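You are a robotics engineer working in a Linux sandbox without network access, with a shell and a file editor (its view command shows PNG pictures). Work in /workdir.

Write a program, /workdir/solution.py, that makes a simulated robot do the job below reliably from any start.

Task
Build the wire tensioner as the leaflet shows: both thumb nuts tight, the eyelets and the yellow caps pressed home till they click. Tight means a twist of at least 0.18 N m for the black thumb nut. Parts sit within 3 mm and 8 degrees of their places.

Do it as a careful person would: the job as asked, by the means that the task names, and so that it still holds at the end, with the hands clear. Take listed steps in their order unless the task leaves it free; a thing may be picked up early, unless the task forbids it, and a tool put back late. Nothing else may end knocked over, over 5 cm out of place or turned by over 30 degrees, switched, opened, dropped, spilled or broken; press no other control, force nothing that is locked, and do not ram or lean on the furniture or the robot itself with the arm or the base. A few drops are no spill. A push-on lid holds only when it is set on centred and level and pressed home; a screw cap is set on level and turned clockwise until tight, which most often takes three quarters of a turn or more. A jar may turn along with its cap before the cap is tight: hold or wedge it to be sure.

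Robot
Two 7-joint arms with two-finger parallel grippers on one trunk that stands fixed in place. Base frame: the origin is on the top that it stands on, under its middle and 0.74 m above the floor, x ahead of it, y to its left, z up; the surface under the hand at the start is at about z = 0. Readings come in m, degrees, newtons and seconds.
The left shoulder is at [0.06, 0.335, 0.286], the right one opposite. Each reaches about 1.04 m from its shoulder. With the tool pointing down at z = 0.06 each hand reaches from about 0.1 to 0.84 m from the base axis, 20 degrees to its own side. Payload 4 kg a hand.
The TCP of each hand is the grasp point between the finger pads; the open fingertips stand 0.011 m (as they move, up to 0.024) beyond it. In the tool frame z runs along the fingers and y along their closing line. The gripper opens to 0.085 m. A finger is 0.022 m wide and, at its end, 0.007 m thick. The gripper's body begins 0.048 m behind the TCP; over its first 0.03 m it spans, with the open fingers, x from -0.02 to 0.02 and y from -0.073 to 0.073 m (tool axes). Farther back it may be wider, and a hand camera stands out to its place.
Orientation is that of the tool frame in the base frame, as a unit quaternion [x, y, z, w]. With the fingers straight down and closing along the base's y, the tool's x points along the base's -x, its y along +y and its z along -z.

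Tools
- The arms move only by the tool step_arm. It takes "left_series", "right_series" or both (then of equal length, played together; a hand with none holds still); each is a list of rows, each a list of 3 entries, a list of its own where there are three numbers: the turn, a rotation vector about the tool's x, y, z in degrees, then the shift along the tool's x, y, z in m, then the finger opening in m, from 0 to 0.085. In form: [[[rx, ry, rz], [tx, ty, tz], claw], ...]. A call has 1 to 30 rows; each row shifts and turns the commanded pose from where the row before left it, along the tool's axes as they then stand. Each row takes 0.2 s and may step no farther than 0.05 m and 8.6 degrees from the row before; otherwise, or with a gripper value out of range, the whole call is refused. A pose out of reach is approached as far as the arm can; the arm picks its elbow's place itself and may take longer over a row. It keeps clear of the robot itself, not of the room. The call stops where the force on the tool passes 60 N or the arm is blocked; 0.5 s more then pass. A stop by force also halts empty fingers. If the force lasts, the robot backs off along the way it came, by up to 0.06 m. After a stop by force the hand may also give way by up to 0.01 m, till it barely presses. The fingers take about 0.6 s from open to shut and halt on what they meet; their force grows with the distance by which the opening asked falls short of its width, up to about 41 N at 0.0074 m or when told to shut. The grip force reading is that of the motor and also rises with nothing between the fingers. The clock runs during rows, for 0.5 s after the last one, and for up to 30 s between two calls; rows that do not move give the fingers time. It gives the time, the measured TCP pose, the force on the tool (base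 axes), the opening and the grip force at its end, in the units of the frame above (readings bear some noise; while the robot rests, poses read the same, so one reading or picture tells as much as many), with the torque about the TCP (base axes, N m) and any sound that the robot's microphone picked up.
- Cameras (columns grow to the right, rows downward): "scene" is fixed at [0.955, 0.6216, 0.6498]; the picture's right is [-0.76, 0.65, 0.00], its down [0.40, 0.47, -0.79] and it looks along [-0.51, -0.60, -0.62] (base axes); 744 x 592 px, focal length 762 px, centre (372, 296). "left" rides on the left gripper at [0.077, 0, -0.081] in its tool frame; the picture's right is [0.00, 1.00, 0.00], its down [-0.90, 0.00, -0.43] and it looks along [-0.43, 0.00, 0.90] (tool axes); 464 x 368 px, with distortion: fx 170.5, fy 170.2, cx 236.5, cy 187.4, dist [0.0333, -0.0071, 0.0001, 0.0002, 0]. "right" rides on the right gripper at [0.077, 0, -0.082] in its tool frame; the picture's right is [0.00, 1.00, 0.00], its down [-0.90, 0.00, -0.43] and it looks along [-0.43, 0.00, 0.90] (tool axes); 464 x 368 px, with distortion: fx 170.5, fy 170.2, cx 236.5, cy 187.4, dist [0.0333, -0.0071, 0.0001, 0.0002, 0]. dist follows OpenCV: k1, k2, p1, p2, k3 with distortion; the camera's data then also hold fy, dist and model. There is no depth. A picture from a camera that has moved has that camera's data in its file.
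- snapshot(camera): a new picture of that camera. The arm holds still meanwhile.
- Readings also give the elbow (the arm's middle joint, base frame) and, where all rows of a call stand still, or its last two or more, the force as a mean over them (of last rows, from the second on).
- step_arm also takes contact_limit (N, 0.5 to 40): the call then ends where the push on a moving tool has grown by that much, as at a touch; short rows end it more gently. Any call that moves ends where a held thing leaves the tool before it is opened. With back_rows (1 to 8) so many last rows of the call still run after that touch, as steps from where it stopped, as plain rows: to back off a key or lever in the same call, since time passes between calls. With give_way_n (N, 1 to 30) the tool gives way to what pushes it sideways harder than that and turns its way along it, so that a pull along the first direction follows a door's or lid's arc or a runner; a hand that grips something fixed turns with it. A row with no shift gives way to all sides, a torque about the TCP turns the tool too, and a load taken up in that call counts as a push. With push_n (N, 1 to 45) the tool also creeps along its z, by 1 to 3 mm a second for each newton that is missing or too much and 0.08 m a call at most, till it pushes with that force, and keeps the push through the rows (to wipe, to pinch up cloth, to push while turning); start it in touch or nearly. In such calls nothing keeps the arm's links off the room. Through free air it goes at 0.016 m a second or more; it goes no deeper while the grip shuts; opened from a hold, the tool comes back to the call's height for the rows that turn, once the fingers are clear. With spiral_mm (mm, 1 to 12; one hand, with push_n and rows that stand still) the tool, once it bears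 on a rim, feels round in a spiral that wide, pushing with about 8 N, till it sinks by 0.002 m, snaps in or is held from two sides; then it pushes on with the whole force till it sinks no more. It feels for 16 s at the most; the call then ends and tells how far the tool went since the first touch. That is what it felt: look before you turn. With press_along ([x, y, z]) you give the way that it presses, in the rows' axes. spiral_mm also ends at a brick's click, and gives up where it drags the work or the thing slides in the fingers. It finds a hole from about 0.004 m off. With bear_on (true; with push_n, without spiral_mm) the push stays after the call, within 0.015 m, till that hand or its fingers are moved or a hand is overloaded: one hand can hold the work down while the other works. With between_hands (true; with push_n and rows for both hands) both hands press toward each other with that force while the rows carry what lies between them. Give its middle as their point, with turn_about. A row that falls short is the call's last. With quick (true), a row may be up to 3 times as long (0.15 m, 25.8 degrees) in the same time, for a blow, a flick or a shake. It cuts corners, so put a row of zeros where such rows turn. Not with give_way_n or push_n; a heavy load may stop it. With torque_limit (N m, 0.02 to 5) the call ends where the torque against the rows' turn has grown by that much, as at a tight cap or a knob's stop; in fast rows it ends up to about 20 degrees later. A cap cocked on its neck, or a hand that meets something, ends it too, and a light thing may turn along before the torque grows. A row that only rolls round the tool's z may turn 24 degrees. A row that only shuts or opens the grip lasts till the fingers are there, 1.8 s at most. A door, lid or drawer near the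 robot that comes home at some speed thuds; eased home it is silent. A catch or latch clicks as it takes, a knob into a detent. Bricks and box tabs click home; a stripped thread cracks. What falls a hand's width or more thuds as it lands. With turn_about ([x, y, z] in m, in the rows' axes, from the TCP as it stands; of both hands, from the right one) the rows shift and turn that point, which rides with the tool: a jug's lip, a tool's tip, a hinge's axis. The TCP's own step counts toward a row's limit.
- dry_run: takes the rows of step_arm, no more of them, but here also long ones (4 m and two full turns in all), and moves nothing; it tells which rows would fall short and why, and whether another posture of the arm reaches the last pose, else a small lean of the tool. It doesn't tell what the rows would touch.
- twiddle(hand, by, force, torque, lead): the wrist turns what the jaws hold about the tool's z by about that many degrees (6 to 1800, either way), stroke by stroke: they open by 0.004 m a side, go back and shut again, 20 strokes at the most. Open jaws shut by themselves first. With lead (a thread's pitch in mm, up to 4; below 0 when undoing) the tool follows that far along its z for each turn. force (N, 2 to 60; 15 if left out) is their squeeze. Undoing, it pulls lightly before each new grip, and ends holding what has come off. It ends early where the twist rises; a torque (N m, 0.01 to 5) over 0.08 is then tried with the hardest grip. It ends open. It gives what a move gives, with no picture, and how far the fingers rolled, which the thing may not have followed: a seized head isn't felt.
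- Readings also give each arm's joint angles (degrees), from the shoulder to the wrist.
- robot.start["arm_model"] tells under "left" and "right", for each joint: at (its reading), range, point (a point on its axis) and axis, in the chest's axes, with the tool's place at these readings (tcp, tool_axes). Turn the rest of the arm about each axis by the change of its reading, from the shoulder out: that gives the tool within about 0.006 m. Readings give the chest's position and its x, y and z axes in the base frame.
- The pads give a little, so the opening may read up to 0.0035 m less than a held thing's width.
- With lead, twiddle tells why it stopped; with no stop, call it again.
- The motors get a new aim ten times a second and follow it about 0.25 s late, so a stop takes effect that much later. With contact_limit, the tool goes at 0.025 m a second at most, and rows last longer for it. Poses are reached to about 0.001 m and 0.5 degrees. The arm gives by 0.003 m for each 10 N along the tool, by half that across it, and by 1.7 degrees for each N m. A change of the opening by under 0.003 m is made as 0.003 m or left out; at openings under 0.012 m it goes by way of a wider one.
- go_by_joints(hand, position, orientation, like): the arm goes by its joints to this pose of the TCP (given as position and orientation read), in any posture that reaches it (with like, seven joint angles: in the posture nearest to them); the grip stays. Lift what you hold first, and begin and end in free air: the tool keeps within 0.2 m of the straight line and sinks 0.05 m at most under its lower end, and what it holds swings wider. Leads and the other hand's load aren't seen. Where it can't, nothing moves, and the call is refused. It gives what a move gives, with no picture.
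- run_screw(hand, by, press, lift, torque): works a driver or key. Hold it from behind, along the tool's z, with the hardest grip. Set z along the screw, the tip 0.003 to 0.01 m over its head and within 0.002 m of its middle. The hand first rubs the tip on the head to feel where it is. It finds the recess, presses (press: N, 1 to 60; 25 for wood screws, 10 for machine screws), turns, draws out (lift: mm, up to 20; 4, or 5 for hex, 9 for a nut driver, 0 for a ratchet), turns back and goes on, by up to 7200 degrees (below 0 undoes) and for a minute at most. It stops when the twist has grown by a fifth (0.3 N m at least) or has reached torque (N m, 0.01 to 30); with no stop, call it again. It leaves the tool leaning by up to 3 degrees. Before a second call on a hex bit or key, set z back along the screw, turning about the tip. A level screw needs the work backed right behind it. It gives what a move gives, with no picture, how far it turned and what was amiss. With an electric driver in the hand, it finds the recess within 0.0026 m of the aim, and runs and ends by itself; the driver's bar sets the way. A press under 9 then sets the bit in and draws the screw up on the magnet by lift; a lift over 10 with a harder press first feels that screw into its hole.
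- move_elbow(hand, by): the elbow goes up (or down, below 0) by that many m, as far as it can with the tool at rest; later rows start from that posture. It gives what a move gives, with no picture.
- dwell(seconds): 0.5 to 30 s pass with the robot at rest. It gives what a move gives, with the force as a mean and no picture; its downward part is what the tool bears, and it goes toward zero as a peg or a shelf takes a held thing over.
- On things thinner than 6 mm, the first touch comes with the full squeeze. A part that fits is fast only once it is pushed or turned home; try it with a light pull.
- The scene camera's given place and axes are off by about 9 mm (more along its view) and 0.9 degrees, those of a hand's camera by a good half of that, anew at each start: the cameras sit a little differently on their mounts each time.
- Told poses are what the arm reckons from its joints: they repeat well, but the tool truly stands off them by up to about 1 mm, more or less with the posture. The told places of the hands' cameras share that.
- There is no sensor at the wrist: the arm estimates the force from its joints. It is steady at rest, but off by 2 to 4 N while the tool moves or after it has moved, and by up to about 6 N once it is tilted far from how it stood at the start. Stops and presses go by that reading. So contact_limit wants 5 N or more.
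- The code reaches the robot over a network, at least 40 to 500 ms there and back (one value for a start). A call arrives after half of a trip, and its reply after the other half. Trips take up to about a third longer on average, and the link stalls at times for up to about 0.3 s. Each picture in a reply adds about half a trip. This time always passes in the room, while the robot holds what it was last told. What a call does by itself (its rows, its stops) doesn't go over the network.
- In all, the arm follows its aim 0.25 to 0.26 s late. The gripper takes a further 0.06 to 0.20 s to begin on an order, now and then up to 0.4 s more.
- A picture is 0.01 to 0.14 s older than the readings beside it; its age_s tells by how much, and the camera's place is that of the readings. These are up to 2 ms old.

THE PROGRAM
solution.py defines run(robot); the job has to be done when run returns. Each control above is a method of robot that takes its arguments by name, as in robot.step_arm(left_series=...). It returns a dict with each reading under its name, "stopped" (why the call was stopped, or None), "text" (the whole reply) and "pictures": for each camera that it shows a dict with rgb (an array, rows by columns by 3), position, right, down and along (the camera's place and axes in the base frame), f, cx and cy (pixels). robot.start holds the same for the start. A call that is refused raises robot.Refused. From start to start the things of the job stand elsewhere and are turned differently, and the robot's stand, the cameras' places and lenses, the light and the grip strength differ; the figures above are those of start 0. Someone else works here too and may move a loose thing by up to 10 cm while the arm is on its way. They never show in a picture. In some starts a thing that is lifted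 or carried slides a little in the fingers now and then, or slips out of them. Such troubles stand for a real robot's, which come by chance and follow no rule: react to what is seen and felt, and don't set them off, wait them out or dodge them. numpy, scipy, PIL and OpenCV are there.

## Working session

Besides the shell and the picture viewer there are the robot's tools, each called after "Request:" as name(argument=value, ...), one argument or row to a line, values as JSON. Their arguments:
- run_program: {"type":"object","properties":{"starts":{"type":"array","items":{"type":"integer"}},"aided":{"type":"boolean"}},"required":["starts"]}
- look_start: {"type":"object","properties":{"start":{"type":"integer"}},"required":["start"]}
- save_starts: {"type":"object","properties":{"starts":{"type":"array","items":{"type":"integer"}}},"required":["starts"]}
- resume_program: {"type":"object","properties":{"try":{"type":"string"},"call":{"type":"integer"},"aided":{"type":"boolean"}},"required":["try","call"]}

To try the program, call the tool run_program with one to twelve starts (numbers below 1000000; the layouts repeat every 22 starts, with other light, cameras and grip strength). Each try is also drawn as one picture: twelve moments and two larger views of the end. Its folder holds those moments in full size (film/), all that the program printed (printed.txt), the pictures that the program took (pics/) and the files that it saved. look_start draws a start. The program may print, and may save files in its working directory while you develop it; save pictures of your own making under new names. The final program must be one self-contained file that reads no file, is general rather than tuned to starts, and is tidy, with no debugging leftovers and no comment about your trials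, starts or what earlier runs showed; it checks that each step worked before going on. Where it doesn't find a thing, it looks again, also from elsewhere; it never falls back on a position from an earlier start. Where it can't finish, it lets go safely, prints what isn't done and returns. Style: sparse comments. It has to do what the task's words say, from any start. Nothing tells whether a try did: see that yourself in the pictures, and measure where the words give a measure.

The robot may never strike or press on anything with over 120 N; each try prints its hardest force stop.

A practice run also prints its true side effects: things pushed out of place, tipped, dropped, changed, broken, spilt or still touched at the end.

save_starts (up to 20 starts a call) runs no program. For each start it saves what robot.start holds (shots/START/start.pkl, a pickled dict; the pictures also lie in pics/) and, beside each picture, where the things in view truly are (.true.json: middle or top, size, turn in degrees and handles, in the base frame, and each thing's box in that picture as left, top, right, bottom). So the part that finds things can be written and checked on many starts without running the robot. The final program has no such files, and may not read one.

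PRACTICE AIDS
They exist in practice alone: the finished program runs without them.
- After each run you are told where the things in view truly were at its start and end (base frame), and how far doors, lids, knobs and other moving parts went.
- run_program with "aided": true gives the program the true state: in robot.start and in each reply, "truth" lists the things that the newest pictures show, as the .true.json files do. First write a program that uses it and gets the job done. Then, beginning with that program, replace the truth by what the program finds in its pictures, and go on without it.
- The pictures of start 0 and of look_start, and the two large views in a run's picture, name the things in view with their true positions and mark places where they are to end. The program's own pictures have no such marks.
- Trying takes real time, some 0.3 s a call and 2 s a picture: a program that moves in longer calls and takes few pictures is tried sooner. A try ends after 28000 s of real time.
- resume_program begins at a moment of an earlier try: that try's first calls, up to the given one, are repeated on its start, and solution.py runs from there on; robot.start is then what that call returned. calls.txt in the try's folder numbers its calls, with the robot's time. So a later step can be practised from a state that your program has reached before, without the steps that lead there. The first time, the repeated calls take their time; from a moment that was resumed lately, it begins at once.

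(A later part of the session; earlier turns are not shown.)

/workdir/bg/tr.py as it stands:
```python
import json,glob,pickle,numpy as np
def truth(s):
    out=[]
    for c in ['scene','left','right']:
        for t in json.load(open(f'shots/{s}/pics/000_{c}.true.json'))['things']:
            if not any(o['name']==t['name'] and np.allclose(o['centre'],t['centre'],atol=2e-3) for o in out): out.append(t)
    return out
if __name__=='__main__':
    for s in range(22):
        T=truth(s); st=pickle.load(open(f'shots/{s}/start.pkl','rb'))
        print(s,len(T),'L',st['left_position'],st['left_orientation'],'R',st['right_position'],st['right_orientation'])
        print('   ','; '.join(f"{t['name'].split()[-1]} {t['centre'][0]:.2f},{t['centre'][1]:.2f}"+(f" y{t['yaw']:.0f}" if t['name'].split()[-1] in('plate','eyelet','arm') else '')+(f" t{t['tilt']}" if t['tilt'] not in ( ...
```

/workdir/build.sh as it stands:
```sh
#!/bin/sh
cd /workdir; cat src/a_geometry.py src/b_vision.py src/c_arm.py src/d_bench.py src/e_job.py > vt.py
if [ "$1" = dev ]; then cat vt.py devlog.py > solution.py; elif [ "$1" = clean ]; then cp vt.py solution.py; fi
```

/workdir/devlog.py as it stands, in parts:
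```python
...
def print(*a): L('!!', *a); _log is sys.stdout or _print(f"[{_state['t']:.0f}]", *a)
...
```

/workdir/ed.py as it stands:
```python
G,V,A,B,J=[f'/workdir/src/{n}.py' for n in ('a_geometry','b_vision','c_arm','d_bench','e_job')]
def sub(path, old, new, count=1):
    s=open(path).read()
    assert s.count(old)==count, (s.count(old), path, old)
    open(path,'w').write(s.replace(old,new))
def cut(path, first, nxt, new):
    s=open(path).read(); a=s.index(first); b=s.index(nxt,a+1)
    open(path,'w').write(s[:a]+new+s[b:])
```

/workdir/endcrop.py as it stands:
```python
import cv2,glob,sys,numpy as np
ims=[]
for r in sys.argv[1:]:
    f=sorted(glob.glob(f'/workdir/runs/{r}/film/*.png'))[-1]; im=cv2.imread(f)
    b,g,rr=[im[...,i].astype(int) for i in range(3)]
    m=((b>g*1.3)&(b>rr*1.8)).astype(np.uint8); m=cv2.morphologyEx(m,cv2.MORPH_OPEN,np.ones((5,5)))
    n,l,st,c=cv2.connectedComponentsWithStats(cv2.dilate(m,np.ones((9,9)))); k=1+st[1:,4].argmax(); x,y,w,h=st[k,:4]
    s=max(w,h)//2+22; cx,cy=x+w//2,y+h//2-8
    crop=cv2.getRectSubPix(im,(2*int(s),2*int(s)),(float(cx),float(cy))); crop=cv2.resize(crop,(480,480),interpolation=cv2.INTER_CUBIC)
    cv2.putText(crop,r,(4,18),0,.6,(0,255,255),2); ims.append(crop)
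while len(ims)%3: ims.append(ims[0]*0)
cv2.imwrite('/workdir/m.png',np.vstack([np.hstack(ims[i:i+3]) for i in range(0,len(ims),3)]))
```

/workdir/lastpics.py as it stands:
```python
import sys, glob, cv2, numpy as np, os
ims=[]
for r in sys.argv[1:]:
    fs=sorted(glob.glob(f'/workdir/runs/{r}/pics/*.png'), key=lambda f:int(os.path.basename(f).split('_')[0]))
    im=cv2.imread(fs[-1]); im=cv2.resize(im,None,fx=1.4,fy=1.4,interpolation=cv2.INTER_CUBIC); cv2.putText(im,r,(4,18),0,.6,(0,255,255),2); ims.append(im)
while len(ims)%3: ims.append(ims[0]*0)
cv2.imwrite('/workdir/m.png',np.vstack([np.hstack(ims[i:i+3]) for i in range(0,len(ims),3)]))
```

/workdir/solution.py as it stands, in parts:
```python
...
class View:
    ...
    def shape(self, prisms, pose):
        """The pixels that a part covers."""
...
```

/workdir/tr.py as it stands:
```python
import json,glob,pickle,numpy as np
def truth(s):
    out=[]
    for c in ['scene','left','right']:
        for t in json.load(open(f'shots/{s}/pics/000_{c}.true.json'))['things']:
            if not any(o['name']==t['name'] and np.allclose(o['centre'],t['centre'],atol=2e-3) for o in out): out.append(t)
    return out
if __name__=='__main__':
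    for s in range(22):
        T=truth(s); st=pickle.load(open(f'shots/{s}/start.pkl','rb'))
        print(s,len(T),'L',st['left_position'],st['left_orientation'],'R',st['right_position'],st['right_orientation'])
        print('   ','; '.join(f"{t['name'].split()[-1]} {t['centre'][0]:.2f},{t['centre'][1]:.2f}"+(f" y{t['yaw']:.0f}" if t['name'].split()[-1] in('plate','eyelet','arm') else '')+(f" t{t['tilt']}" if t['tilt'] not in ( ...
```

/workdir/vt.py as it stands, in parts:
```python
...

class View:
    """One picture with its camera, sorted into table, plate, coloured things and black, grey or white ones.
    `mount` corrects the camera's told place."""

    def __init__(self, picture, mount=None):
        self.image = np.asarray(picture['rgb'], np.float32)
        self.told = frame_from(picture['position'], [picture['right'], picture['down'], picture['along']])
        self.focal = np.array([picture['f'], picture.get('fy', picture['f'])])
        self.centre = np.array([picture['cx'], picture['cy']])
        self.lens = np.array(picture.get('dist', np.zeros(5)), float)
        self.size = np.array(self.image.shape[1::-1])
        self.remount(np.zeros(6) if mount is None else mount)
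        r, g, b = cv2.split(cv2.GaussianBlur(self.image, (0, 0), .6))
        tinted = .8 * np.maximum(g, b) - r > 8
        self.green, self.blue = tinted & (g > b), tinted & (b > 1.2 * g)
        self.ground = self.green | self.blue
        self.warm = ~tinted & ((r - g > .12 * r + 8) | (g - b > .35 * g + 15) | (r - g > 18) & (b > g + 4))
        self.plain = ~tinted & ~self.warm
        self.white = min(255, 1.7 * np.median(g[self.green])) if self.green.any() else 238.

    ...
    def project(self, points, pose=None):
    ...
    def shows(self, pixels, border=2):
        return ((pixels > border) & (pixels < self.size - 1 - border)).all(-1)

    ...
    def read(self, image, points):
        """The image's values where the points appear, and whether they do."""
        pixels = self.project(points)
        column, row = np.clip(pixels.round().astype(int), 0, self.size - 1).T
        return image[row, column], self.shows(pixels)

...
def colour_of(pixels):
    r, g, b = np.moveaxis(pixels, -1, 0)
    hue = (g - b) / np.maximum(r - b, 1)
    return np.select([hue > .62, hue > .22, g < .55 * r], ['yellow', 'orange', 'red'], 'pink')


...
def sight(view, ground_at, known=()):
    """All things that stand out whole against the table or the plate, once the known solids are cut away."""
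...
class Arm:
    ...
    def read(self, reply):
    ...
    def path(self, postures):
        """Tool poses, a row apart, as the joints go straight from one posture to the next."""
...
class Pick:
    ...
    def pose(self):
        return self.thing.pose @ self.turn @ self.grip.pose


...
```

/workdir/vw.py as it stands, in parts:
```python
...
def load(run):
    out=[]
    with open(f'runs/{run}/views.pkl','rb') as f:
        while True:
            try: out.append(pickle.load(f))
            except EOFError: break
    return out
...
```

```bash
cd /workdir; cat > t_224.py <<'EOF'
import glob, json, os, cv2, numpy as np, sys
from vt import *
r='runs/056_start224'
fs=sorted([f for f in glob.glob(r+'/pics/*.png') if 'scene' not in f], key=lambda f:int(os.path.basename(f).split('_')[0]))
print(len(fs))
P=[np.array([.121,-.157,.006]),np.array([.465,.012,.006])]
for f in fs:
    n=int(os.path.basename(f).split('_')[0])
    if not 440<n<760: continue
    j=json.load(open(f[:-3]+'json')); j['rgb']=cv2.imread(f)[...,::-1]; v=View(j)
    out=[]
    S=None
    for p in P:
        px=v.project(p[None])
        if v.shows(px,10)[0] and norm(p-v.eye)<.45:
            S=sight(v,lambda p:0.) if S is None else S
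            m=[t for t in S if norm(t.pose[:2,3]-p[:2])<.03]
            out.append((round(norm(p-v.eye),2),px[0].astype(int).tolist(),v.read(v.image,p[None]+(.008,0,.006))[0][0].astype(int).tolist(),[(t.kind,t.colour,round(t.support,2)) for t in m]))
        else: out.append('-')
    print(os.path.basename(f),out)
EOF
python t_224.py | sed 's/np.float64//g' | head -90; sed -n '440p;500p;560p;620p;700p;760p' runs/056_start224/calls.txt
```

```text
344
447_right.png ['-', ((0.19), [333, 121], [245, 156, 172], [('pulley', 'pink', (1.0))])]
456_right.png ['-', ((0.19), [334, 122], [234, 146, 161], [('pulley', 'pink', (0.97))])]
462_left.png ['-', ((0.2), [324, 134], [254, 165, 169], [('pulley', 'pink', (1.0))])]
467_left.png ['-', ((0.14), [389, 153], [254, 139, 143], [('eyelet', 'red', (0.26))])]
472_left.png [((0.35), [207, 287], [43, 36, 31], []), '-']
483_left.png [((0.34), [207, 281], [57, 31, 24], []), '-']
487_left.png ['-', ((0.2), [238, 180], [251, 131, 136], [('eyelet', 'red', (0.26))])]
490_left.png ['-', ((0.24), [227, 152], [255, 139, 144], [('pulley', 'pink', (1.0))])]
494_left.png ['-', ((0.33), [230, 125], [255, 142, 146], [('pulley', 'pink', (1.0))])]
497_left.png ['-', ((0.35), [230, 159], [255, 147, 151], [('pulley', 'pink', (1.0))])]
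500_left.png ['-', ((0.31), [228, 37], [255, 147, 152], [('pulley', 'pink', (1.0))])]
503_left.png ['-', ((0.34), [229, 92], [254, 146, 150], [('pulley', 'pink', (1.0))])]
506_left.png ['-', '-']
509_left.png ['-', '-']
512_left.png ['-', '-']
515_left.png [((0.34), [251, 106], [255, 154, 157], [('pulley', 'pink', (1.0))]), '-']
518_left.png ['-', '-']
521_left.png ['-', '-']
525_left.png [((0.4), [167, 233], [244, 155, 151], [('pulley', 'pink', (1.0))]), '-']
532_right.png ['-', '-']
535_right.png ['-', '-']
538_right.png ['-', '-']
541_right.png [((0.38), [250, 167], [220, 173, 171], [('pulley', 'pink', (1.0))]), '-']
547_left.png [((0.2), [239, 180], [255, 141, 144], [('eyelet', 'red', (0.3))]), '-']
550_left.png [((0.34), [251, 106], [255, 145, 148], [('pulley', 'pink', (1.0))]), '-']
553_left.png [((0.36), [249, 166], [254, 154, 155], [('pulley', 'pink', (1.0))]), '-']
556_left.png [((0.32), [252, 58], [255, 144, 147], [('pulley', 'pink', (1.0))]), '-']
559_left.png [((0.36), [248, 170], [253, 139, 142], [('pulley', 'pink', (1.0))]), '-']
562_left.png [((0.37), [249, 223], [255, 144, 147], [('pulley', 'pink', (1.0))]), '-']
565_left.png ['-', '-']
568_left.png [((0.4), [168, 232], [243, 144, 142], [('eyelet', 'red', (0.37))]), '-']
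575_right.png ['-', '-']
579_right.png ['-', '-']
582_right.png ['-', ((0.36), [234, 205], [235, 155, 168], [('pulley', 'pink', (1.0))])]
585_right.png ['-', '-']
590_right.png ['-', '-']
593_right.png ['-', '-']
598_left.png ['-', '-']
601_left.png ['-', '-']
605_left.png [((0.41), [329, 184], [255, 147, 151], [('pulley', 'pink', (1.0))]), ((0.41), [146, 172], [181, 137, 118], [('pulley', 'pink', (1.0))])]
608_left.png [((0.37), [199, 257], [48, 47, 35], []), ((0.29), [359, 57], [255, 141, 144], [('pulley', 'pink', (1.0))])]
611_left.png [((0.36), [352, 215], [255, 153, 157], [('pulley', 'pink', (1.0))]), '-']
614_left.png ['-', ((0.3), [117, 146], [251, 145, 146], [('pulley', 'pink', (1.0))])]
618_left.png ['-', ((0.29), [139, 205], [247, 148, 146], [('pulley', 'pink', (1.0))])]
621_left.png [((0.18), [347, 174], [240, 126, 129], [('eyelet', 'red', (0.28))]), ((0.42), [166, 355], [31, 27, 20], [])]
624_left.png [((0.18), [86, 101], [255, 142, 146], [('pulley', 'pink', (0.62))]), ((0.43), [155, 356], [205, 156, 139], [])]
627_left.png [((0.18), [129, 174], [255, 140, 143], [('eyelet', 'red', (0.31))]), '-']
631_left.png ['-', ((0.18), [347, 173], [255, 141, 146], [('pulley', 'pink', (0.97))])]
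634_left.png ['-', ((0.18), [127, 172], [254, 144, 147], [('pulley', 'pink', (0.84))])]
637_left.png ['-', ((0.18), [113, 98], [255, 142, 147], [('pulley', 'pink', (0.53))])]
640_left.png ['-', ((0.2), [237, 179], [250, 131, 135], [('eyelet', 'red', (0.3))])]
643_left.png ['-', ((0.24), [226, 153], [255, 146, 149], [('pulley', 'pink', (0.94))])]
646_left.png ['-', ((0.34), [230, 124], [255, 142, 146], [('pulley', 'pink', (1.0))])]
649_left.png ['-', ((0.35), [229, 161], [255, 145, 149], [('pulley', 'pink', (1.0))])]
652_left.png ['-', ((0.31), [227, 36], [255, 149, 152], [('pulley', 'pink', (1.0))])]
656_left.png ['-', ((0.34), [230, 91], [253, 143, 146], [('pulley', 'pink', (1.0))])]
659_left.png ['-', '-']
662_left.png ['-', '-']
665_left.png ['-', '-']
669_left.png ['-', '-']
672_left.png [((0.36), [249, 166], [254, 150, 152], [('pulley', 'pink', (1.0))]), '-']
676_left.png ['-', '-']
681_right.png ['-', '-']
684_right.png ['-', '-']
688_right.png ['-', '-']
691_right.png [((0.38), [250, 166], [190, 150, 147], [('pulley', 'pink', (1.0))]), '-']
694_right.png ['-', '-']
703_left.png [((0.2), [237, 178], [252, 132, 136], [('eyelet', 'red', (0.28))]), '-']
706_left.png [((0.34), [251, 107], [255, 158, 161], [('pulley', 'pink', (1.0))]), '-']
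709_left.png [((0.36), [248, 166], [255, 159, 163], [('pulley', 'pink', (1.0))]), '-']
712_left.png [((0.31), [255, 57], [254, 152, 155], [('pulley', 'pink', (1.0))]), '-']
715_left.png [((0.36), [248, 170], [253, 143, 145], [('pulley', 'pink', (1.0))]), '-']
718_left.png [((0.37), [248, 223], [252, 139, 142], [('pulley', 'pink', (1.0))]), '-']
721_left.png ['-', '-']
724_left.png [((0.4), [166, 233], [243, 150, 147], [('pulley', 'pink', (1.0))]), '-']
731_right.png ['-', '-']
734_right.png ['-', '-']
737_right.png ['-', ((0.36), [234, 205], [245, 169, 179], [('pulley', 'pink', (1.0))])]
740_right.png ['-', '-']
743_right.png ['-', '-']
748_right.png ['-', '-']
753_left.png ['-', '-']
756_left.png ['-', '-']
759_left.png [((0.41), [329, 187], [255, 149, 152], [('pulley', 'pink', (1.0))]), ((0.41), [148, 173], [156, 124, 102], [('pulley', 'pink', (1.0))])]
440 893.3 s snapshot
500 974.7 s step_arm
560 1059.4 s snapshot
620 1126.1 s snapshot
700 1241.8 s dry_run
760 1328.1 s snapshot
```

```bash
cd /workdir; cat > t_col3.py <<'EOF'
import pickle, numpy as np, collections
rows=pickle.load(open('col.pkl','rb'))
by=collections.defaultdict(list)
for r in rows: by[r[0],r[1],r[2]].append(r[3:9])
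out=[]
for (s,c,k),v in by.items():
    if k!='pulley' or (s,c,'eyelet') not in by: continue
    p=np.array(v); e=np.array(by[s,c,'eyelet'])
    f=lambda a:(a[:,1]+a[:,2])/2/a[:,0]
    out.append((np.median(f(p)),np.percentile(f(p),5),np.median(f(e)),np.percentile(f(e),95),np.median(p[:,3]/p[:,4]),np.median(p[:,5]/p[:,4]),s,c))
out.sort()
for o in out[:10]+out[-6:]: print(np.round(o[:6],2),o[6:])
print('by eyelet')
out.sort(key=lambda o:-o[3])
for o in out[:8]: print(np.round(o[:6],2),o[6:])
a=np.array([o[:6] for o in out]); print(len(a),'mean',a.mean(0).round(3),'sd',a.std(0).round(3)); print(np.corrcoef(a.T).round(2))
for kind in('arm','cap','eyelet','pulley'):
    h=[]
    for (s,c,k),v in by.items():
        if k==kind:
            v=np.array(v); h.append((round(float(np.median((v[:,1]-v[:,2])/np.maximum(v[:,0]-v[:,2],1))),2),s,c))
    h.sort(); print(kind,h[:4],h[-4:])
EOF
python t_col3.py; grep -n "colour" src/*.py | grep -v "^src/a_" | cut -c1-170
```

```text
[0.58 0.56 0.24 0.27 0.68 0.67] (224, 'left')
[0.64 0.62 0.25 0.31 0.59 0.68] (150, 'right')
[0.64 0.63 0.27 0.28 0.61 0.7 ] (204, 'left')
[0.64 0.63 0.26 0.34 0.6  0.7 ] (211, 'left')
[0.64 0.63 0.26 0.34 0.58 0.68] (4, 'right')
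[0.65 0.59 0.27 0.32 0.6  0.67] (53, 'right')
[0.65 0.65 0.29 0.3  0.59 0.71] (59, 'right')
[0.65 0.61 0.25 0.27 0.6  0.68] (198, 'right')
[0.65 0.63 0.27 0.28 0.6  0.66] (12, 'left')
[0.65 0.65 0.29 0.34 0.58 0.71] (145, 'left')
[0.81 0.72 0.31 0.39 0.54 0.77] (195, 'right')
[0.81 0.81 0.33 0.42 0.56 0.78] (225, 'left')
[0.82 0.81 0.35 0.38 0.54 0.79] (218, 'left')
[0.82 0.82 0.34 0.39 0.54 0.8 ] (74, 'right')
[0.83 0.82 0.33 0.37 0.5  0.79] (202, 'left')
[0.88 0.86 0.36 0.37 0.51 0.8 ] (50, 'left')
by eyelet
[0.7  0.68 0.3  0.46 0.57 0.71] (217, 'left')
[0.68 0.66 0.29 0.46 0.57 0.72] (126, 'right')
[0.75 0.71 0.36 0.45 0.59 0.73] (148, 'right')
[0.72 0.7  0.3  0.43 0.58 0.73] (147, 'right')
[0.71 0.69 0.33 0.43 0.59 0.72] (149, 'left')
[0.72 0.71 0.33 0.43 0.57 0.74] (203, 'right')
[0.72 0.7  0.35 0.43 0.58 0.73] (6, 'right')
[0.69 0.62 0.32 0.42 0.58 0.72] (82, 'right')
246 mean [0.715 0.685 0.295 0.347 0.577 0.728] sd [0.04  0.041 0.026 0.039 0.021 0.024]
[[ 1.    0.78  0.45  0.21 -0.38  0.73]
 [ 0.78  1.    0.32  0.13 -0.49  0.66]
 [ 0.45  0.32  1.    0.66 -0.13  0.38]
 [ 0.21  0.13  0.66  1.   -0.04  0.18]
 [-0.38 -0.49 -0.13 -0.04  1.   -0.45]
 [ 0.73  0.66  0.38  0.18 -0.45  1.  ]]
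arm [(0.3, 224, 'left'), (0.34, 204, 'left'), (0.35, 4, 'left'), (0.35, 8, 'right')] [(0.44, 222, 'right'), (0.45, 51, 'left'), (0.45, 138, 'right'), (0.46, 230, 'right')]
cap [(0.69, 224, 'left'), (0.73, 204, 'left'), (0.75, 13, 'right'), (0.75, 211, 'left')] [(0.94, 205, 'right'), (0.95, 202, 'left'), (0.96, 218, 'left'), (0.99, 50, 'left')]
eyelet [(-0.03, 74, 'right'), (-0.03, 129, 'left'), (-0.03, 202, 'left'), (-0.02, 124, 'right')] [(0.05, 204, 'right'), (0.05, 217, 'left'), (0.05, 226, 'right'), (0.06, 161, 'right')]
pulley [(-2.54, 50, 'left'), (-1.36, 202, 'left'), (-1.23, 74, 'right'), (-1.01, 218, 'left')] [(-0.06, 53, 'right'), (-0.06, 150, 'right'), (-0.04, 12, 'left'), (-0.03, 224, 'left')]
src/b_vision.py:8:    """One picture with its camera, sorted into table, plate, coloured things and black, grey or white ones.
src/b_vision.py:70:        return (shrunk(shape, 5) > shrunk(shape, 17)) & shrunk(self.plain if kind.colour == 'plain' else self.warm, 5)
src/b_vision.py:218:    colour: str
src/b_vision.py:246:        alike = self.colour == other.colour
src/b_vision.py:247:        reach = .75 * KINDS[other.kind].length if alike and other.kind and other.colour != 'plain' else 0
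src/b_vision.py:260:            self.colour, self.pose, self.seen_from, self.support = new.colour, new.pose, new.seen_from, new.support
src/b_vision.py:265:def colour_of(pixels):
src/b_vision.py:274:    if name == 'pad' or kind.colour == 'plain' and (whiteness > .42 if name == 'nut' else whiteness < .28):
src/b_vision.py:279:        if support > (.5 if kind.colour == 'plain' else .15) and gap(pose, start) < 12 * MM:
src/b_vision.py:280:            found.append(Thing(name, kind.colour, pose, kind.prisms, gap(place, view.pose), whiteness, support))
src/b_vision.py:288:def identify(view, colour, whiteness, contour, ground):
src/b_vision.py:300:        if (kind.colour == colour and .7 * kind.length - blur < max(sides) < 1.25 * kind.length + spread
src/b_vision.py:305:        found.append(Thing(None, colour, pose, [box], away, whiteness))
src/b_vision.py:328:            colour = str(colour_of(pixels[chroma >= np.median(chroma)].mean(0))) if is_warm else 'plain'
src/b_vision.py:329:            things.append(identify(view, colour, view.whiteness(blob & mask), contour, ground))
src/b_vision.py:339:    family = view.plain if kind.colour == 'plain' else view.warm
src/b_vision.py:340:    mask = family if kind.colour == 'plain' else family & (colour_of(view.image) == kind.colour)
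src/b_vision.py:355:                best = None if kind.colour == 'plain' and view.is_glare(shape) else thing
src/b_vision.py:369:    """For each pixel: how far it is outside the areas of a part's colour, and whether it looks like a mark."""
src/b_vision.py:370:    colour, red = KINDS[name].colour, view.image[..., 0]
src/b_vision.py:371:    if colour == 'plain':
src/b_vision.py:375:        body = view.warm & (colour_of(view.image) == colour)
src/b_vision.py:383:    marked = (red < .72 * cv2.morphologyEx(red, cv2.MORPH_CLOSE, np.ones((15, 15)))) | view.plain & (colour != 'plain')
src/b_vision.py:384:    return blurred(away.clip(-50, 50) - (.5 if colour == 'plain' else 1), .7), blurred(2. * marked - 1, 1)
src/d_bench.py:62:        expected = (self.sought and thing.colour == KINDS[self.sought].colour
src/d_bench.py:71:                 if kind.colour == thing.colour or not thing.kind]
src/e_job.py:367:        if support > (.42 if kind.colour == 'plain' else .2):
src/e_job.py:371:            thing.kind, thing.colour, thing.prisms = name, kind.colour, kind.prisms
src/e_job.py:387:                        and thing.colour == kind.colour and thing.prisms[0][2:4].max() < (.7 * kind.length + 12) * MM]
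src/e_job.py:604:        bench.things.append(Thing(load.kind, kind.colour, best, kind.prisms, .3, 1., 1., felt=True, checked=load.sure))
```

```bash
cd /workdir; cat > t_col4.py <<'EOF'
import glob, os, cv2, numpy as np
def tint(image):
    p=image[::4,::4].reshape(-1,3).astype(np.float32); r,g,b=p.T
    m=(g>1.15*r+4)&(g>1.1*b)
    return np.r_[np.median(p[m]/p[m,1:2],axis=0)[[0,2]],m.mean()] if m.sum()>20 else np.array([np.nan,np.nan,0])
S=[]
for r in sorted(glob.glob('runs/05[36]_start*')+glob.glob('runs/028_start5*')):
    line=r[5:]
    for c in('left','right','scene'):
        t=np.array([tint(cv2.imread(f)[...,::-1]) for f in sorted(glob.glob(f'{r}/pics/*_{c}.png'))[:120]])
        if len(t): line+=f' | {c} '+' '.join('%.2f/%.2f/%.2f'%tuple(np.nanpercentile(t[:,k],[0,50,100])) for k in(0,1))+' m%.2f'%t[:,2].min()
    print(line)
EOF
python t_col4.py
```

```text
028_start50 | left 0.50/0.51/0.52 0.78/0.80/0.80 m0.36 | right 0.58/0.59/0.60 0.72/0.74/0.74 m0.36 | scene 0.57/0.57/0.58 0.71/0.71/0.72 m0.59
028_start51 | left 0.56/0.56/0.58 0.70/0.71/0.72 m0.46 | right 0.58/0.58/0.59 0.69/0.70/0.70 m0.45 | scene 0.57/0.57/0.57 0.69/0.69/0.69 m0.55
028_start52 | left 0.57/0.58/0.59 0.72/0.72/0.72 m0.50 | right 0.57/0.58/0.59 0.73/0.74/0.74 m0.42 | scene 0.57/0.57/0.57 0.73/0.73/0.73 m0.64
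028_start53 | left 0.59/0.60/0.60 0.67/0.68/0.68 m0.50 | right 0.59/0.60/0.61 0.66/0.67/0.67 m0.38 | scene 0.59/0.59/0.59 0.67/0.67/0.67 m0.54
028_start57 | left 0.51/0.56/0.57 0.68/0.75/0.76 m0.49 | right 0.50/0.55/0.57 0.66/0.74/0.75 m0.49 | scene 0.54/0.54/0.54 0.76/0.76/0.76 m0.44
028_start58 | left 0.60/0.60/0.61 0.74/0.75/0.75 m0.28 | right 0.49/0.60/0.61 0.63/0.74/0.75 m0.43 | scene 0.56/0.56/0.56 0.75/0.75/0.75 m0.64
028_start59 | left 0.56/0.58/0.59 0.72/0.73/0.73 m0.52 | right 0.58/0.59/0.60 0.71/0.71/0.72 m0.36 | scene 0.56/0.56/0.56 0.73/0.73/0.73 m0.55
053_start210 | left 0.54/0.55/0.55 0.72/0.73/0.73 m0.44 | right 0.57/0.58/0.59 0.71/0.72/0.72 m0.29 | scene 0.53/0.53/0.53 0.74/0.74/0.74 m0.58
053_start211 | left 0.60/0.60/0.61 0.69/0.70/0.70 m0.42 | right 0.58/0.59/0.60 0.70/0.70/0.71 m0.37 | scene 0.58/0.58/0.58 0.68/0.68/0.68 m0.62
053_start212 | left 0.58/0.59/0.60 0.74/0.74/0.75 m0.29 | right 0.52/0.62/0.63 0.64/0.74/0.75 m0.43 | scene 0.57/0.57/0.57 0.74/0.74/0.74 m0.65
053_start213 | left 0.59/0.60/0.61 0.69/0.70/0.71 m0.46 | right 0.58/0.59/0.60 0.71/0.72/0.73 m0.36 | scene 0.58/0.58/0.58 0.71/0.71/0.71 m0.54
053_start214 | left 0.51/0.61/0.62 0.63/0.73/0.74 m0.55 | right 0.58/0.59/0.60 0.74/0.75/0.76 m0.40 | scene 0.56/0.56/0.56 0.73/0.74/0.74 m0.69
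053_start215 | left 0.57/0.58/0.59 0.74/0.75/0.76 m0.40 | right 0.57/0.59/0.60 0.72/0.72/0.73 m0.31 | scene 0.57/0.57/0.57 0.75/0.75/0.75 m0.66
053_start216 | left 0.60/0.61/0.62 0.73/0.74/0.75 m0.38 | right 0.60/0.62/0.62 0.72/0.73/0.73 m0.33 | scene 0.54/0.54/0.54 0.75/0.75/0.75 m0.59
053_start217 | left 0.57/0.58/0.58 0.70/0.71/0.71 m0.35 | right 0.56/0.58/0.59 0.70/0.71/0.71 m0.35 | scene 0.56/0.56/0.56 0.70/0.70/0.70 m0.69
053_start218 | left 0.53/0.54/0.54 0.78/0.79/0.79 m0.35 | right 0.59/0.60/0.61 0.72/0.74/0.74 m0.38 | scene 0.61/0.61/0.61 0.72/0.72/0.72 m0.70
053_start219 | left 0.58/0.58/0.59 0.71/0.71/0.72 m0.45 | right 0.55/0.57/0.57 0.74/0.75/0.76 m0.32 | scene 0.57/0.57/0.57 0.72/0.72/0.72 m0.62
053_start220 | left 0.57/0.58/0.59 0.73/0.74/0.74 m0.28 | right 0.56/0.57/0.58 0.76/0.77/0.77 m0.37 | scene 0.56/0.56/0.56 0.73/0.73/0.73 m0.57
053_start231 | left 0.57/0.58/0.59 0.70/0.72/0.72 m0.53 | right 0.58/0.59/0.61 0.72/0.72/0.73 m0.40 | scene 0.58/0.58/0.58 0.72/0.72/0.72 m0.69
056_start221 | left 0.60/0.61/0.62 0.73/0.74/0.74 m0.37 | right 0.49/0.58/0.59 0.67/0.75/0.75 m0.36 | scene 0.57/0.57/0.57 0.74/0.74/0.74 m0.49
056_start222 | left 0.59/0.60/0.62 0.72/0.74/0.74 m0.36 | right 0.60/0.61/0.62 0.71/0.72/0.73 m0.42 | scene 0.58/0.58/0.58 0.74/0.74/0.74 m0.68
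056_start223 | left 0.57/0.58/0.59 0.72/0.72/0.73 m0.42 | right 0.57/0.58/0.59 0.72/0.73/0.73 m0.42 | scene 0.56/0.56/0.56 0.71/0.71/0.71 m0.64
056_start224 | left 0.63/0.68/0.70 0.60/0.66/0.67 m0.40 | right 0.54/0.58/0.59 0.66/0.72/0.73 m0.36 | scene 0.54/0.54/0.54 0.75/0.75/0.75 m0.64
056_start225 | left 0.55/0.56/0.57 0.77/0.78/0.79 m0.34 | right 0.56/0.57/0.57 0.78/0.79/0.80 m0.39 | scene 0.57/0.57/0.57 0.77/0.77/0.77 m0.67
056_start226 | left 0.52/0.53/0.54 0.75/0.75/0.76 m0.35 | right 0.55/0.56/0.57 0.70/0.71/0.72 m0.30 | scene 0.57/0.57/0.57 0.71/0.71/0.71 m0.66
056_start227 | left 0.56/0.57/0.58 0.74/0.75/0.75 m0.43 | right 0.56/0.56/0.57 0.75/0.75/0.76 m0.46 | scene 0.56/0.56/0.56 0.75/0.75/0.75 m0.65
056_start228 | left 0.57/0.58/0.58 0.69/0.69/0.70 m0.45 | right 0.58/0.59/0.60 0.69/0.70/0.71 m0.38 | scene 0.62/0.62/0.62 0.65/0.65/0.65 m0.49
056_start229 | left 0.58/0.59/0.60 0.76/0.76/0.77 m0.36 | right 0.54/0.55/0.56 0.76/0.77/0.78 m0.41 | scene 0.54/0.54/0.54 0.75/0.75/0.75 m0.57
056_start230 | left 0.58/0.58/0.59 0.69/0.70/0.70 m0.36 | right 0.60/0.61/0.62 0.71/0.72/0.72 m0.37 | scene 0.58/0.58/0.58 0.71/0.71/0.71 m0.59
056_start232 | left 0.54/0.55/0.56 0.72/0.74/0.75 m0.43 | right 0.56/0.57/0.59 0.70/0.71/0.72 m0.30 | scene 0.57/0.57/0.57 0.71/0.71/0.71 m0.53
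056_start233 | left 0.57/0.58/0.59 0.75/0.76/0.76 m0.44 | right 0.59/0.61/0.61 0.73/0.75/0.75 m0.35 | scene 0.59/0.59/0.59 0.72/0.72/0.72 m0.62
```

```bash
cd /workdir; cp solution.py solution_ok056.py; cp vt.py vt_old.py; python - <<'EOF'
from ed import *
sub(V,'''class View:
    """One picture with''','''def balanced(image):
    """The picture with a strong warm or cold cast toned down, going by the green of the table."""
    r, g, b = np.moveaxis(image[::4, ::4], -1, 0)
    green = (g > 1.1 * np.maximum(r, b) + 4) & (np.minimum(r, b) > 10)
    if not green.any():
        return image
    warmth = np.median(r[green] / b[green])
    gains = (np.clip(warmth, .73, .85) / warmth) ** np.float32([1, .5, 0])
    return np.float32(np.minimum(image * gains / gains.min(), 255))


class View:
    """One picture with''')
sub(V,"self.image = np.asarray(picture['rgb'], np.float32)","self.image = balanced(np.asarray(picture['rgb'], np.float32))")
sub(V,"g < .55 * r]","g + b < 1.05 * r]")
EOF
./build.sh
cat > t_col5.py <<'EOF'
import glob, json, os, cv2, numpy as np, sys, importlib, collections
from numpy.linalg import norm
from tr import truth
M=importlib.import_module(sys.argv[1])
NAME={'arm':'lever'}
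C=collections.Counter(); err=collections.defaultdict(list); done=set()
for r in sorted(glob.glob('runs/0*_start*')):
    s=int(r.split('start')[1])
    fs=sorted([f for f in glob.glob(r+'/pics/*.png') if 'scene' not in f], key=lambda f:int(os.path.basename(f).split('_')[0]))
    if s in done or len(fs)<30 or int(r[5:8])<15 or int(os.path.basename(fs[0]).split('_')[0])>5: continue
    done.add(s)
    T=[t for k in (s%22,s%22+22) if os.path.exists(f'shots/{k}') for t in truth(k)]
    T=[(NAME.get(t['name'].split()[-1],t['name'].split()[-1]),np.array(t['centre'])) for t in T]
    T=[t for t in T if t[0] in M.KINDS]
    for i,f in enumerate(fs[2:10]):
        j=json.load(open(f[:-3]+'json')); im=cv2.imread(f)[...,::-1].astype(float)
        for tag,gain in [('asis',(1,1,1))]+[[('warm',(1.14,1,.88)),('cold',(.88,1,1.14))][i%2]]*(i%4<2):
            j['rgb']=np.where(im>=254,255,np.minimum(im*gain,255)).round().astype(np.uint8); v=M.View(j)
            for t in M.sight(v,lambda p:0.):
                if not t.kind or t.seen_from>.5: continue
                k,c=min(T,key=lambda x:norm(x[1][:2]-t.pose[:2,3]))
                if norm(c[:2]-t.pose[:2,3])>.02: C[tag,'stray']+=1; continue
                k='disc' if k=='pad' else k
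                C[tag,k if k==t.kind else 'WRONG']+=1
                if k==t.kind: err[tag].append(t.support)
for tag in('asis','warm','cold'): print(sys.argv[1],tag,{k[1]:v for k,v in sorted(C.items()) if k[0]==tag},'support %.3f'%np.mean(err[tag]))
EOF
(python t_col5.py vt_old > c0.txt &  python t_col5.py vt > c1.txt; wait); cat c0.txt c1.txt; python t_224.py | grep -c eyelet;  python t_224.py | sed 's/np.float64//g' | grep -E "^(467|487|547|621|624|627|637|640)"
```

```text
vt_old asis {'WRONG': 7, 'cap': 1630, 'disc': 1845, 'eyelet': 1045, 'lever': 413, 'nut': 945, 'pulley': 1032, 'stray': 115, 'wheel': 382} support 0.861
vt_old warm {'WRONG': 10, 'cap': 445, 'disc': 348, 'eyelet': 277, 'lever': 65, 'nut': 175, 'pulley': 233, 'stray': 29, 'wheel': 68} support 0.845
vt_old cold {'WRONG': 3, 'cap': 407, 'disc': 433, 'eyelet': 288, 'lever': 148, 'nut': 236, 'pulley': 277, 'stray': 34, 'wheel': 102} support 0.856
vt asis {'WRONG': 7, 'cap': 1630, 'disc': 1846, 'eyelet': 1045, 'lever': 413, 'nut': 947, 'pulley': 1033, 'stray': 116, 'wheel': 383} support 0.861
vt warm {'WRONG': 6, 'cap': 454, 'disc': 414, 'eyelet': 288, 'lever': 66, 'nut': 201, 'pulley': 241, 'stray': 33, 'wheel': 98} support 0.839
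vt cold {'WRONG': 7, 'cap': 407, 'disc': 449, 'eyelet': 286, 'lever': 148, 'nut': 239, 'pulley': 281, 'stray': 27, 'wheel': 109} support 0.857
0
467_left.png ['-', ((0.14), [389, 153], [254, 153, 175], [('pulley', 'pink', (0.62))])]
487_left.png ['-', ((0.2), [238, 180], [251, 144, 165], [('pulley', 'pink', (1.0))])]
547_left.png [((0.2), [239, 180], [255, 155, 175], [('pulley', 'pink', (1.0))]), '-']
621_left.png [((0.18), [347, 174], [240, 139, 157], [('pulley', 'pink', (1.0))]), ((0.42), [166, 355], [31, 29, 24], [])]
624_left.png [((0.18), [86, 101], [255, 156, 178], [('pulley', 'pink', (0.62))]), ((0.43), [155, 356], [205, 172, 169], [])]
627_left.png [((0.18), [129, 174], [255, 155, 175], [('pulley', 'pink', (0.72))]), '-']
637_left.png ['-', ((0.18), [113, 98], [255, 156, 178], [('pulley', 'pink', (0.5))])]
640_left.png ['-', ((0.2), [237, 179], [250, 144, 164], [('pulley', 'pink', (1.0))])]
```

```bash
cd /workdir; ./build.sh clean; awk 'length>120' solution.py | wc -l; cp -r src src_057; python endcrop.py 056_start223 056_start228 056_start232; cp m.png m1.png; python lastpics.py 056_start223 056_start228 056_start232; python -c "
import cv2,numpy as np
a=cv2.imread('m1.png'); b=cv2.imread('m.png'); b=cv2.resize(b,(a.shape[1],int(b.shape[0]*a.shape[1]/b.shape[1]))); cv2.imwrite('m.png',np.vstack([a,b]))"
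```

```text
0
```

View /workdir/m.png

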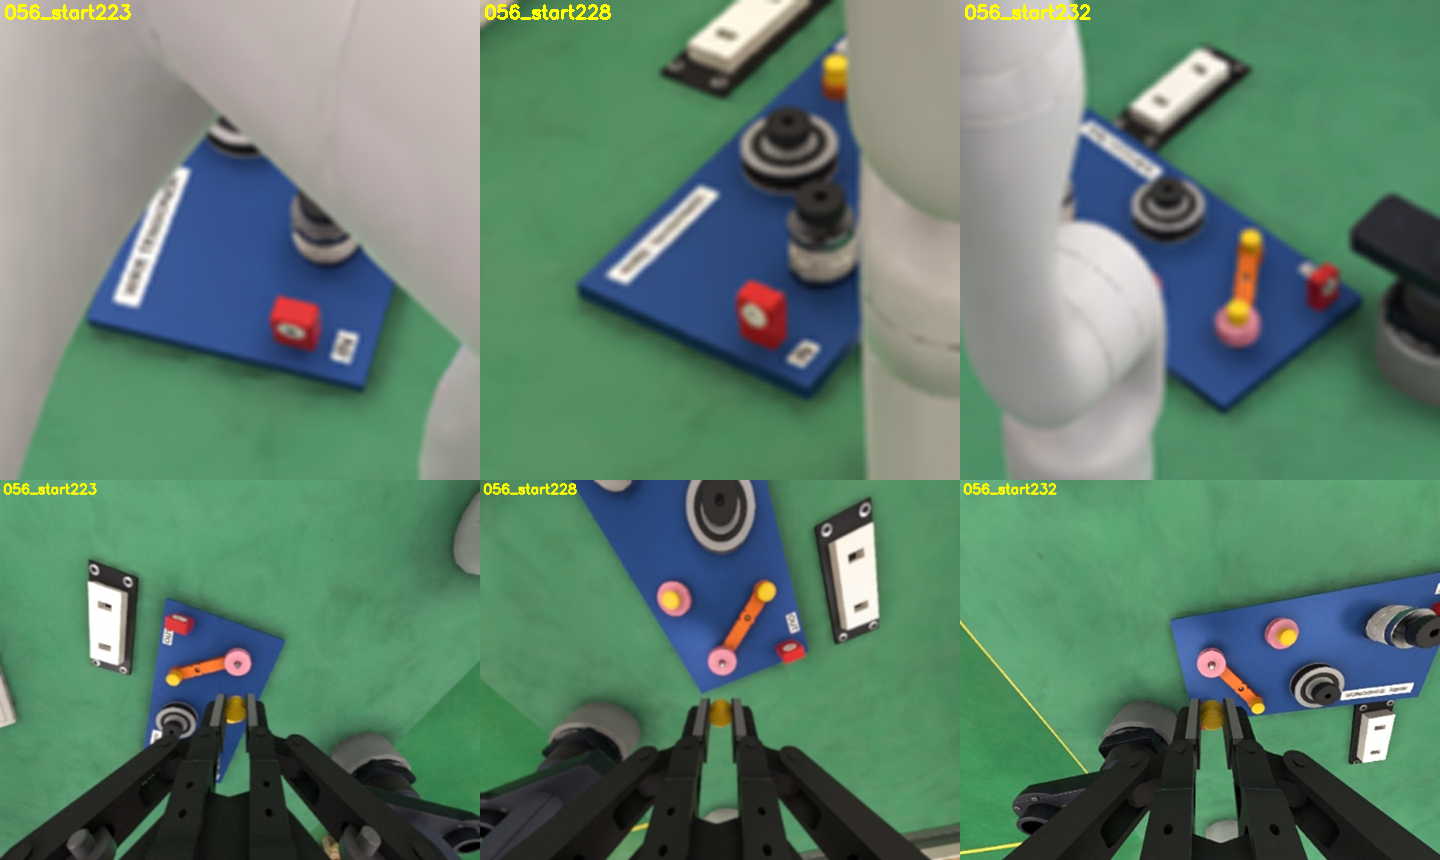

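Request:
run_program(
  starts=[224,50,202,204],
)

```text
start 224: the program ran to its end; ended at 1067 s after 601 calls; force stops 0; side effects: none; picture: runs/057_start224/film.png
truly, at the start (base frame, m): tensioner plate middle [0.295, 0.0, 0.029], turned -90.0 degrees; steel pressure disc middle [0.418, 0.365, 0.004], turned -22.0 degrees; white wiper pad middle [0.163, 0.308, 0.005], turned 61.0 degrees; white wiper pad middle [0.26, 0.324, 0.005], turned 103.0 degrees; steel pressure disc middle [0.189, 0.206, 0.004], turned -160.0 degrees; tension wheel middle [0.513, 0.15, 0.008], turned 14.0 degrees; orange dancer arm middle [0.11, 0.028, 0.016], turned -121.0 degrees; pink guide pulley middle [0.121, -0.157, 0.006], turned 2.0 degrees; pink guide pulley middle [0.465, 0.012, 0.006], turned -53.0 degrees; black thumb nut middle [0.166, 0.145, 0.008], turned -29.0 degrees; black thumb nut middle [0.366, -0.218, 0.008], turned -117.0 degrees; yellow retaining cap middle [0.136, -0.287, 0.007], turned 33.0 degrees; yellow retaining cap middle [0.281, -0.306, 0.007], turned -97.0 degrees; yellow retaining cap middle [0.401, -0.268, 0.007], turned -138.0 degrees; red wire eyelet middle [0.178, 0.078, 0.007], turned 102.0 degrees; red wire eyelet middle [0.437, -0.191, 0.007], turned 174.0 degrees
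truly, at the end (base frame, m): tensioner plate middle [0.295, 0.0, 0.029], turned -90.0 degrees; steel pressure disc middle [0.26, 0.075, 0.046], turned 71.0 degrees; white wiper pad middle [0.259, 0.075, 0.037], turned 107.0 degrees; tension wheel middle [0.325, 0.012, 0.022], turned 15.0 degrees; orange dancer arm middle [0.306, -0.085, 0.028], turned -146.0 degrees; pink guide pulley middle [0.27, -0.109, 0.029], turned -39.0 degrees; pink guide pulley middle [0.253, -0.03, 0.02], turned -68.0 degrees; black thumb nut middle [0.26, 0.075, 0.058], turned -85.0 degrees; black thumb nut middle [0.325, 0.012, 0.039], turned -101.0 degrees; yellow retaining cap middle [0.27, -0.109, 0.042], turned 24.0 degrees; yellow retaining cap middle [0.253, -0.03, 0.033], turned -81.0 degrees; yellow retaining cap middle [0.34, -0.062, 0.029], turned -138.0 degrees; red wire eyelet middle [0.26, 0.132, 0.023], turned 90.0 degrees; red wire eyelet middle [0.346, -0.132, 0.023], turned 90.0 degrees
the tensioner is built

start 50: the program ran to its end; ended at 1042 s after 550 calls; force stops 0; side effects: none; picture: runs/057_start50/film.png
truly, at the start (base frame, m): tensioner plate middle [0.3, -0.022, 0.029], turned -102.0 degrees; steel pressure disc middle [0.353, 0.288, 0.004], turned 14.0 degrees; white wiper pad middle [0.155, 0.131, 0.005], turned -37.0 degrees; white wiper pad middle [0.291, 0.347, 0.005], turned 96.0 degrees; steel pressure disc middle [0.478, 0.233, 0.004], turned -176.0 degrees; tension wheel middle [0.402, 0.37, 0.008], turned -169.0 degrees; orange dancer arm middle [0.208, -0.289, 0.016], turned -156.0 degrees; pink guide pulley middle [0.148, -0.043, 0.006], turned 102.0 degrees; pink guide pulley middle [0.463, -0.147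, 0.006], turned 170.0 degrees; black thumb nut middle [0.529, 0.22, 0.008], turned 90.0 degrees; black thumb nut middle [0.282, 0.254, 0.008], turned 96.0 degrees; yellow retaining cap middle [0.497, 0.019, 0.007], turned -119.0 degrees; yellow retaining cap middle [0.529, -0.019, 0.007], turned -32.0 degrees; yellow retaining cap middle [0.347, -0.314, 0.007], turned -81.0 degrees; red wire eyelet middle [0.464, -0.229, 0.007], turned -56.0 degrees; red wire eyelet middle [0.505, -0.091, 0.007], turned 20.0 degrees
truly, at the end (base frame, m): tensioner plate middle [0.3, -0.022, 0.029], turned -102.0 degrees; steel pressure disc middle [0.281, 0.059, 0.018], turned 18.0 degrees; white wiper pad middle [0.281, 0.059, 0.027], turned -44.0 degrees; white wiper pad middle [0.281, 0.058, 0.037], turned 140.0 degrees; steel pressure disc middle [0.28, 0.059, 0.046], turned -141.0 degrees; tension wheel middle [0.332, -0.017, 0.022], turned -104.0 degrees; orange dancer arm middle [0.294, -0.108, 0.028], turned -157.0 degrees; pink guide pulley middle [0.254, -0.125, 0.029], turned 34.0 degrees; pink guide pulley middle [0.253, -0.043, 0.02], turned 160.0 degrees; black thumb nut middle [0.332, -0.016, 0.039], turned -176.0 degrees; black thumb nut middle [0.281, 0.058, 0.058], turned 43.0 degrees; yellow retaining cap middle [0.332, -0.092, 0.029], turned -146.0 degrees; yellow retaining cap middle [0.253, -0.043, 0.033], turned -44.0 degrees; yellow retaining cap middle [0.254, -0.124, 0.042], turned -88.0 degrees; red wire eyelet middle [0.323, -0.161, 0.023], turned 79.0 degrees; red wire eyelet middle [0.292, 0.114, 0.023], turned 78.0 degrees
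the tensioner is built

start 202: the program ran to its end; ended at 1277 s after 698 calls; force stops 0; side effects: none; picture: runs/057_start202/film.png
truly, at the start (base frame, m): tensioner plate middle [0.295, 0.0, 0.029], turned -90.0 degrees; steel pressure disc middle [0.418, 0.365, 0.004], turned -22.0 degrees; white wiper pad middle [0.163, 0.308, 0.005], turned 61.0 degrees; white wiper pad middle [0.26, 0.324, 0.005], turned 103.0 degrees; steel pressure disc middle [0.189, 0.206, 0.004], turned -160.0 degrees; tension wheel middle [0.513, 0.15, 0.008], turned 14.0 degrees; orange dancer arm middle [0.11, 0.028, 0.016], turned -121.0 degrees; pink guide pulley middle [0.121, -0.157, 0.006], turned 2.0 degrees; pink guide pulley middle [0.465, 0.012, 0.006], turned -53.0 degrees; black thumb nut middle [0.166, 0.145, 0.008], turned -29.0 degrees; black thumb nut middle [0.366, -0.218, 0.008], turned -117.0 degrees; yellow retaining cap middle [0.281, -0.306, 0.007], turned -97.0 degrees; yellow retaining cap middle [0.401, -0.268, 0.007], turned -138.0 degrees; red wire eyelet middle [0.178, 0.078, 0.007], turned 102.0 degrees; red wire eyelet middle [0.437, -0.191, 0.007], turned 174.0 degrees; leaflet middle [0.68, -0.116, 0.133], turned -96.0 degrees
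truly, at the end (base frame, m): tensioner plate middle [0.295, 0.0, 0.029], turned -90.0 degrees; steel pressure disc middle [0.26, 0.075, 0.046], turned 70.0 degrees; white wiper pad middle [0.26, 0.075, 0.037], turned 81.0 degrees; white wiper pad middle [0.26, 0.075, 0.027], turned 126.0 degrees; steel pressure disc middle [0.26, 0.075, 0.018], turned -173.0 degrees; tension wheel middle [0.325, 0.012, 0.022], turned 14.0 degrees; orange dancer arm middle [0.305, -0.084, 0.028], turned -147.0 degrees; pink guide pulley middle [0.269, -0.108, 0.029], turned -39.0 degrees; pink guide pulley middle [0.253, -0.03, 0.02], turned -68.0 degrees; black thumb nut middle [0.26, 0.075, 0.058], turned -79.0 degrees; black thumb nut middle [0.325, 0.012, 0.039], turned -96.0 degrees; yellow retaining cap middle [0.269, -0.108, 0.042], turned 21.0 degrees; yellow retaining cap middle [0.253, -0.03, 0.033], turned -82.0 degrees; yellow retaining cap middle [0.34, -0.062, 0.029], turned -138.0 degrees; red wire eyelet middle [0.26, 0.132, 0.023], turned 91.0 degrees; red wire eyelet middle [0.345, -0.132, 0.023], turned 90.0 degrees
the eyelet in the IN slot does not go on
the fingers missed the pad
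the tensioner is built

start 204: the program ran to its end; ended at 1091 s after 568 calls; force stops 0; side effects: none; picture: runs/057_start204/film.png
truly, at the start (base frame, m): tensioner plate middle [0.3, -0.022, 0.029], turned -102.0 degrees; steel pressure disc middle [0.353, 0.288, 0.004], turned 14.0 degrees; white wiper pad middle [0.155, 0.131, 0.005], turned -37.0 degrees; white wiper pad middle [0.291, 0.347, 0.005], turned 96.0 degrees; steel pressure disc middle [0.478, 0.233, 0.004], turned -176.0 degrees; tension wheel middle [0.402, 0.37, 0.008], turned -169.0 degrees; orange dancer arm middle [0.208, -0.289, 0.016], turned -156.0 degrees; pink guide pulley middle [0.148, -0.043, 0.006], turned 102.0 degrees; pink guide pulley middle [0.463, -0.147, 0.006], turned 170.0 degrees; black thumb nut middle [0.529, 0.22, 0.008], turned 90.0 degrees; black thumb nut middle [0.282, 0.254, 0.008], turned 96.0 degrees; yellow retaining cap middle [0.497, 0.019, 0.007], turned -119.0 degrees; yellow retaining cap middle [0.529, -0.019, 0.007], turned -32.0 degrees; yellow retaining cap middle [0.347, -0.314, 0.007], turned -81.0 degrees; red wire eyelet middle [0.464, -0.229, 0.007], turned -56.0 degrees; red wire eyelet middle [0.505, -0.091, 0.007], turned 20.0 degrees
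truly, at the end (base frame, m): tensioner plate middle [0.3, -0.022, 0.029], turned -102.0 degrees; steel pressure disc middle [0.28, 0.058, 0.018], turned 18.0 degrees; white wiper pad middle [0.28, 0.058, 0.027], turned -40.0 degrees; tension wheel middle [0.332, -0.017, 0.022], turned 90.0 degrees; orange dancer arm middle [0.293, -0.107, 0.028], turned -158.0 degrees; pink guide pulley middle [0.253, -0.123, 0.029], turned 36.0 degrees; pink guide pulley middle [0.252, -0.043, 0.02], turned 160.0 degrees; black thumb nut middle [0.331, -0.017, 0.039], turned 62.0 degrees; yellow retaining cap middle [0.331, -0.092, 0.029], turned -146.0 degrees; yellow retaining cap middle [0.252, -0.043, 0.033], turned -60.0 degrees; yellow retaining cap middle [0.252, -0.123, 0.042], turned -87.0 degrees; red wire eyelet middle [0.322, -0.162, 0.023], turned 79.0 degrees
the tensioner is built
```

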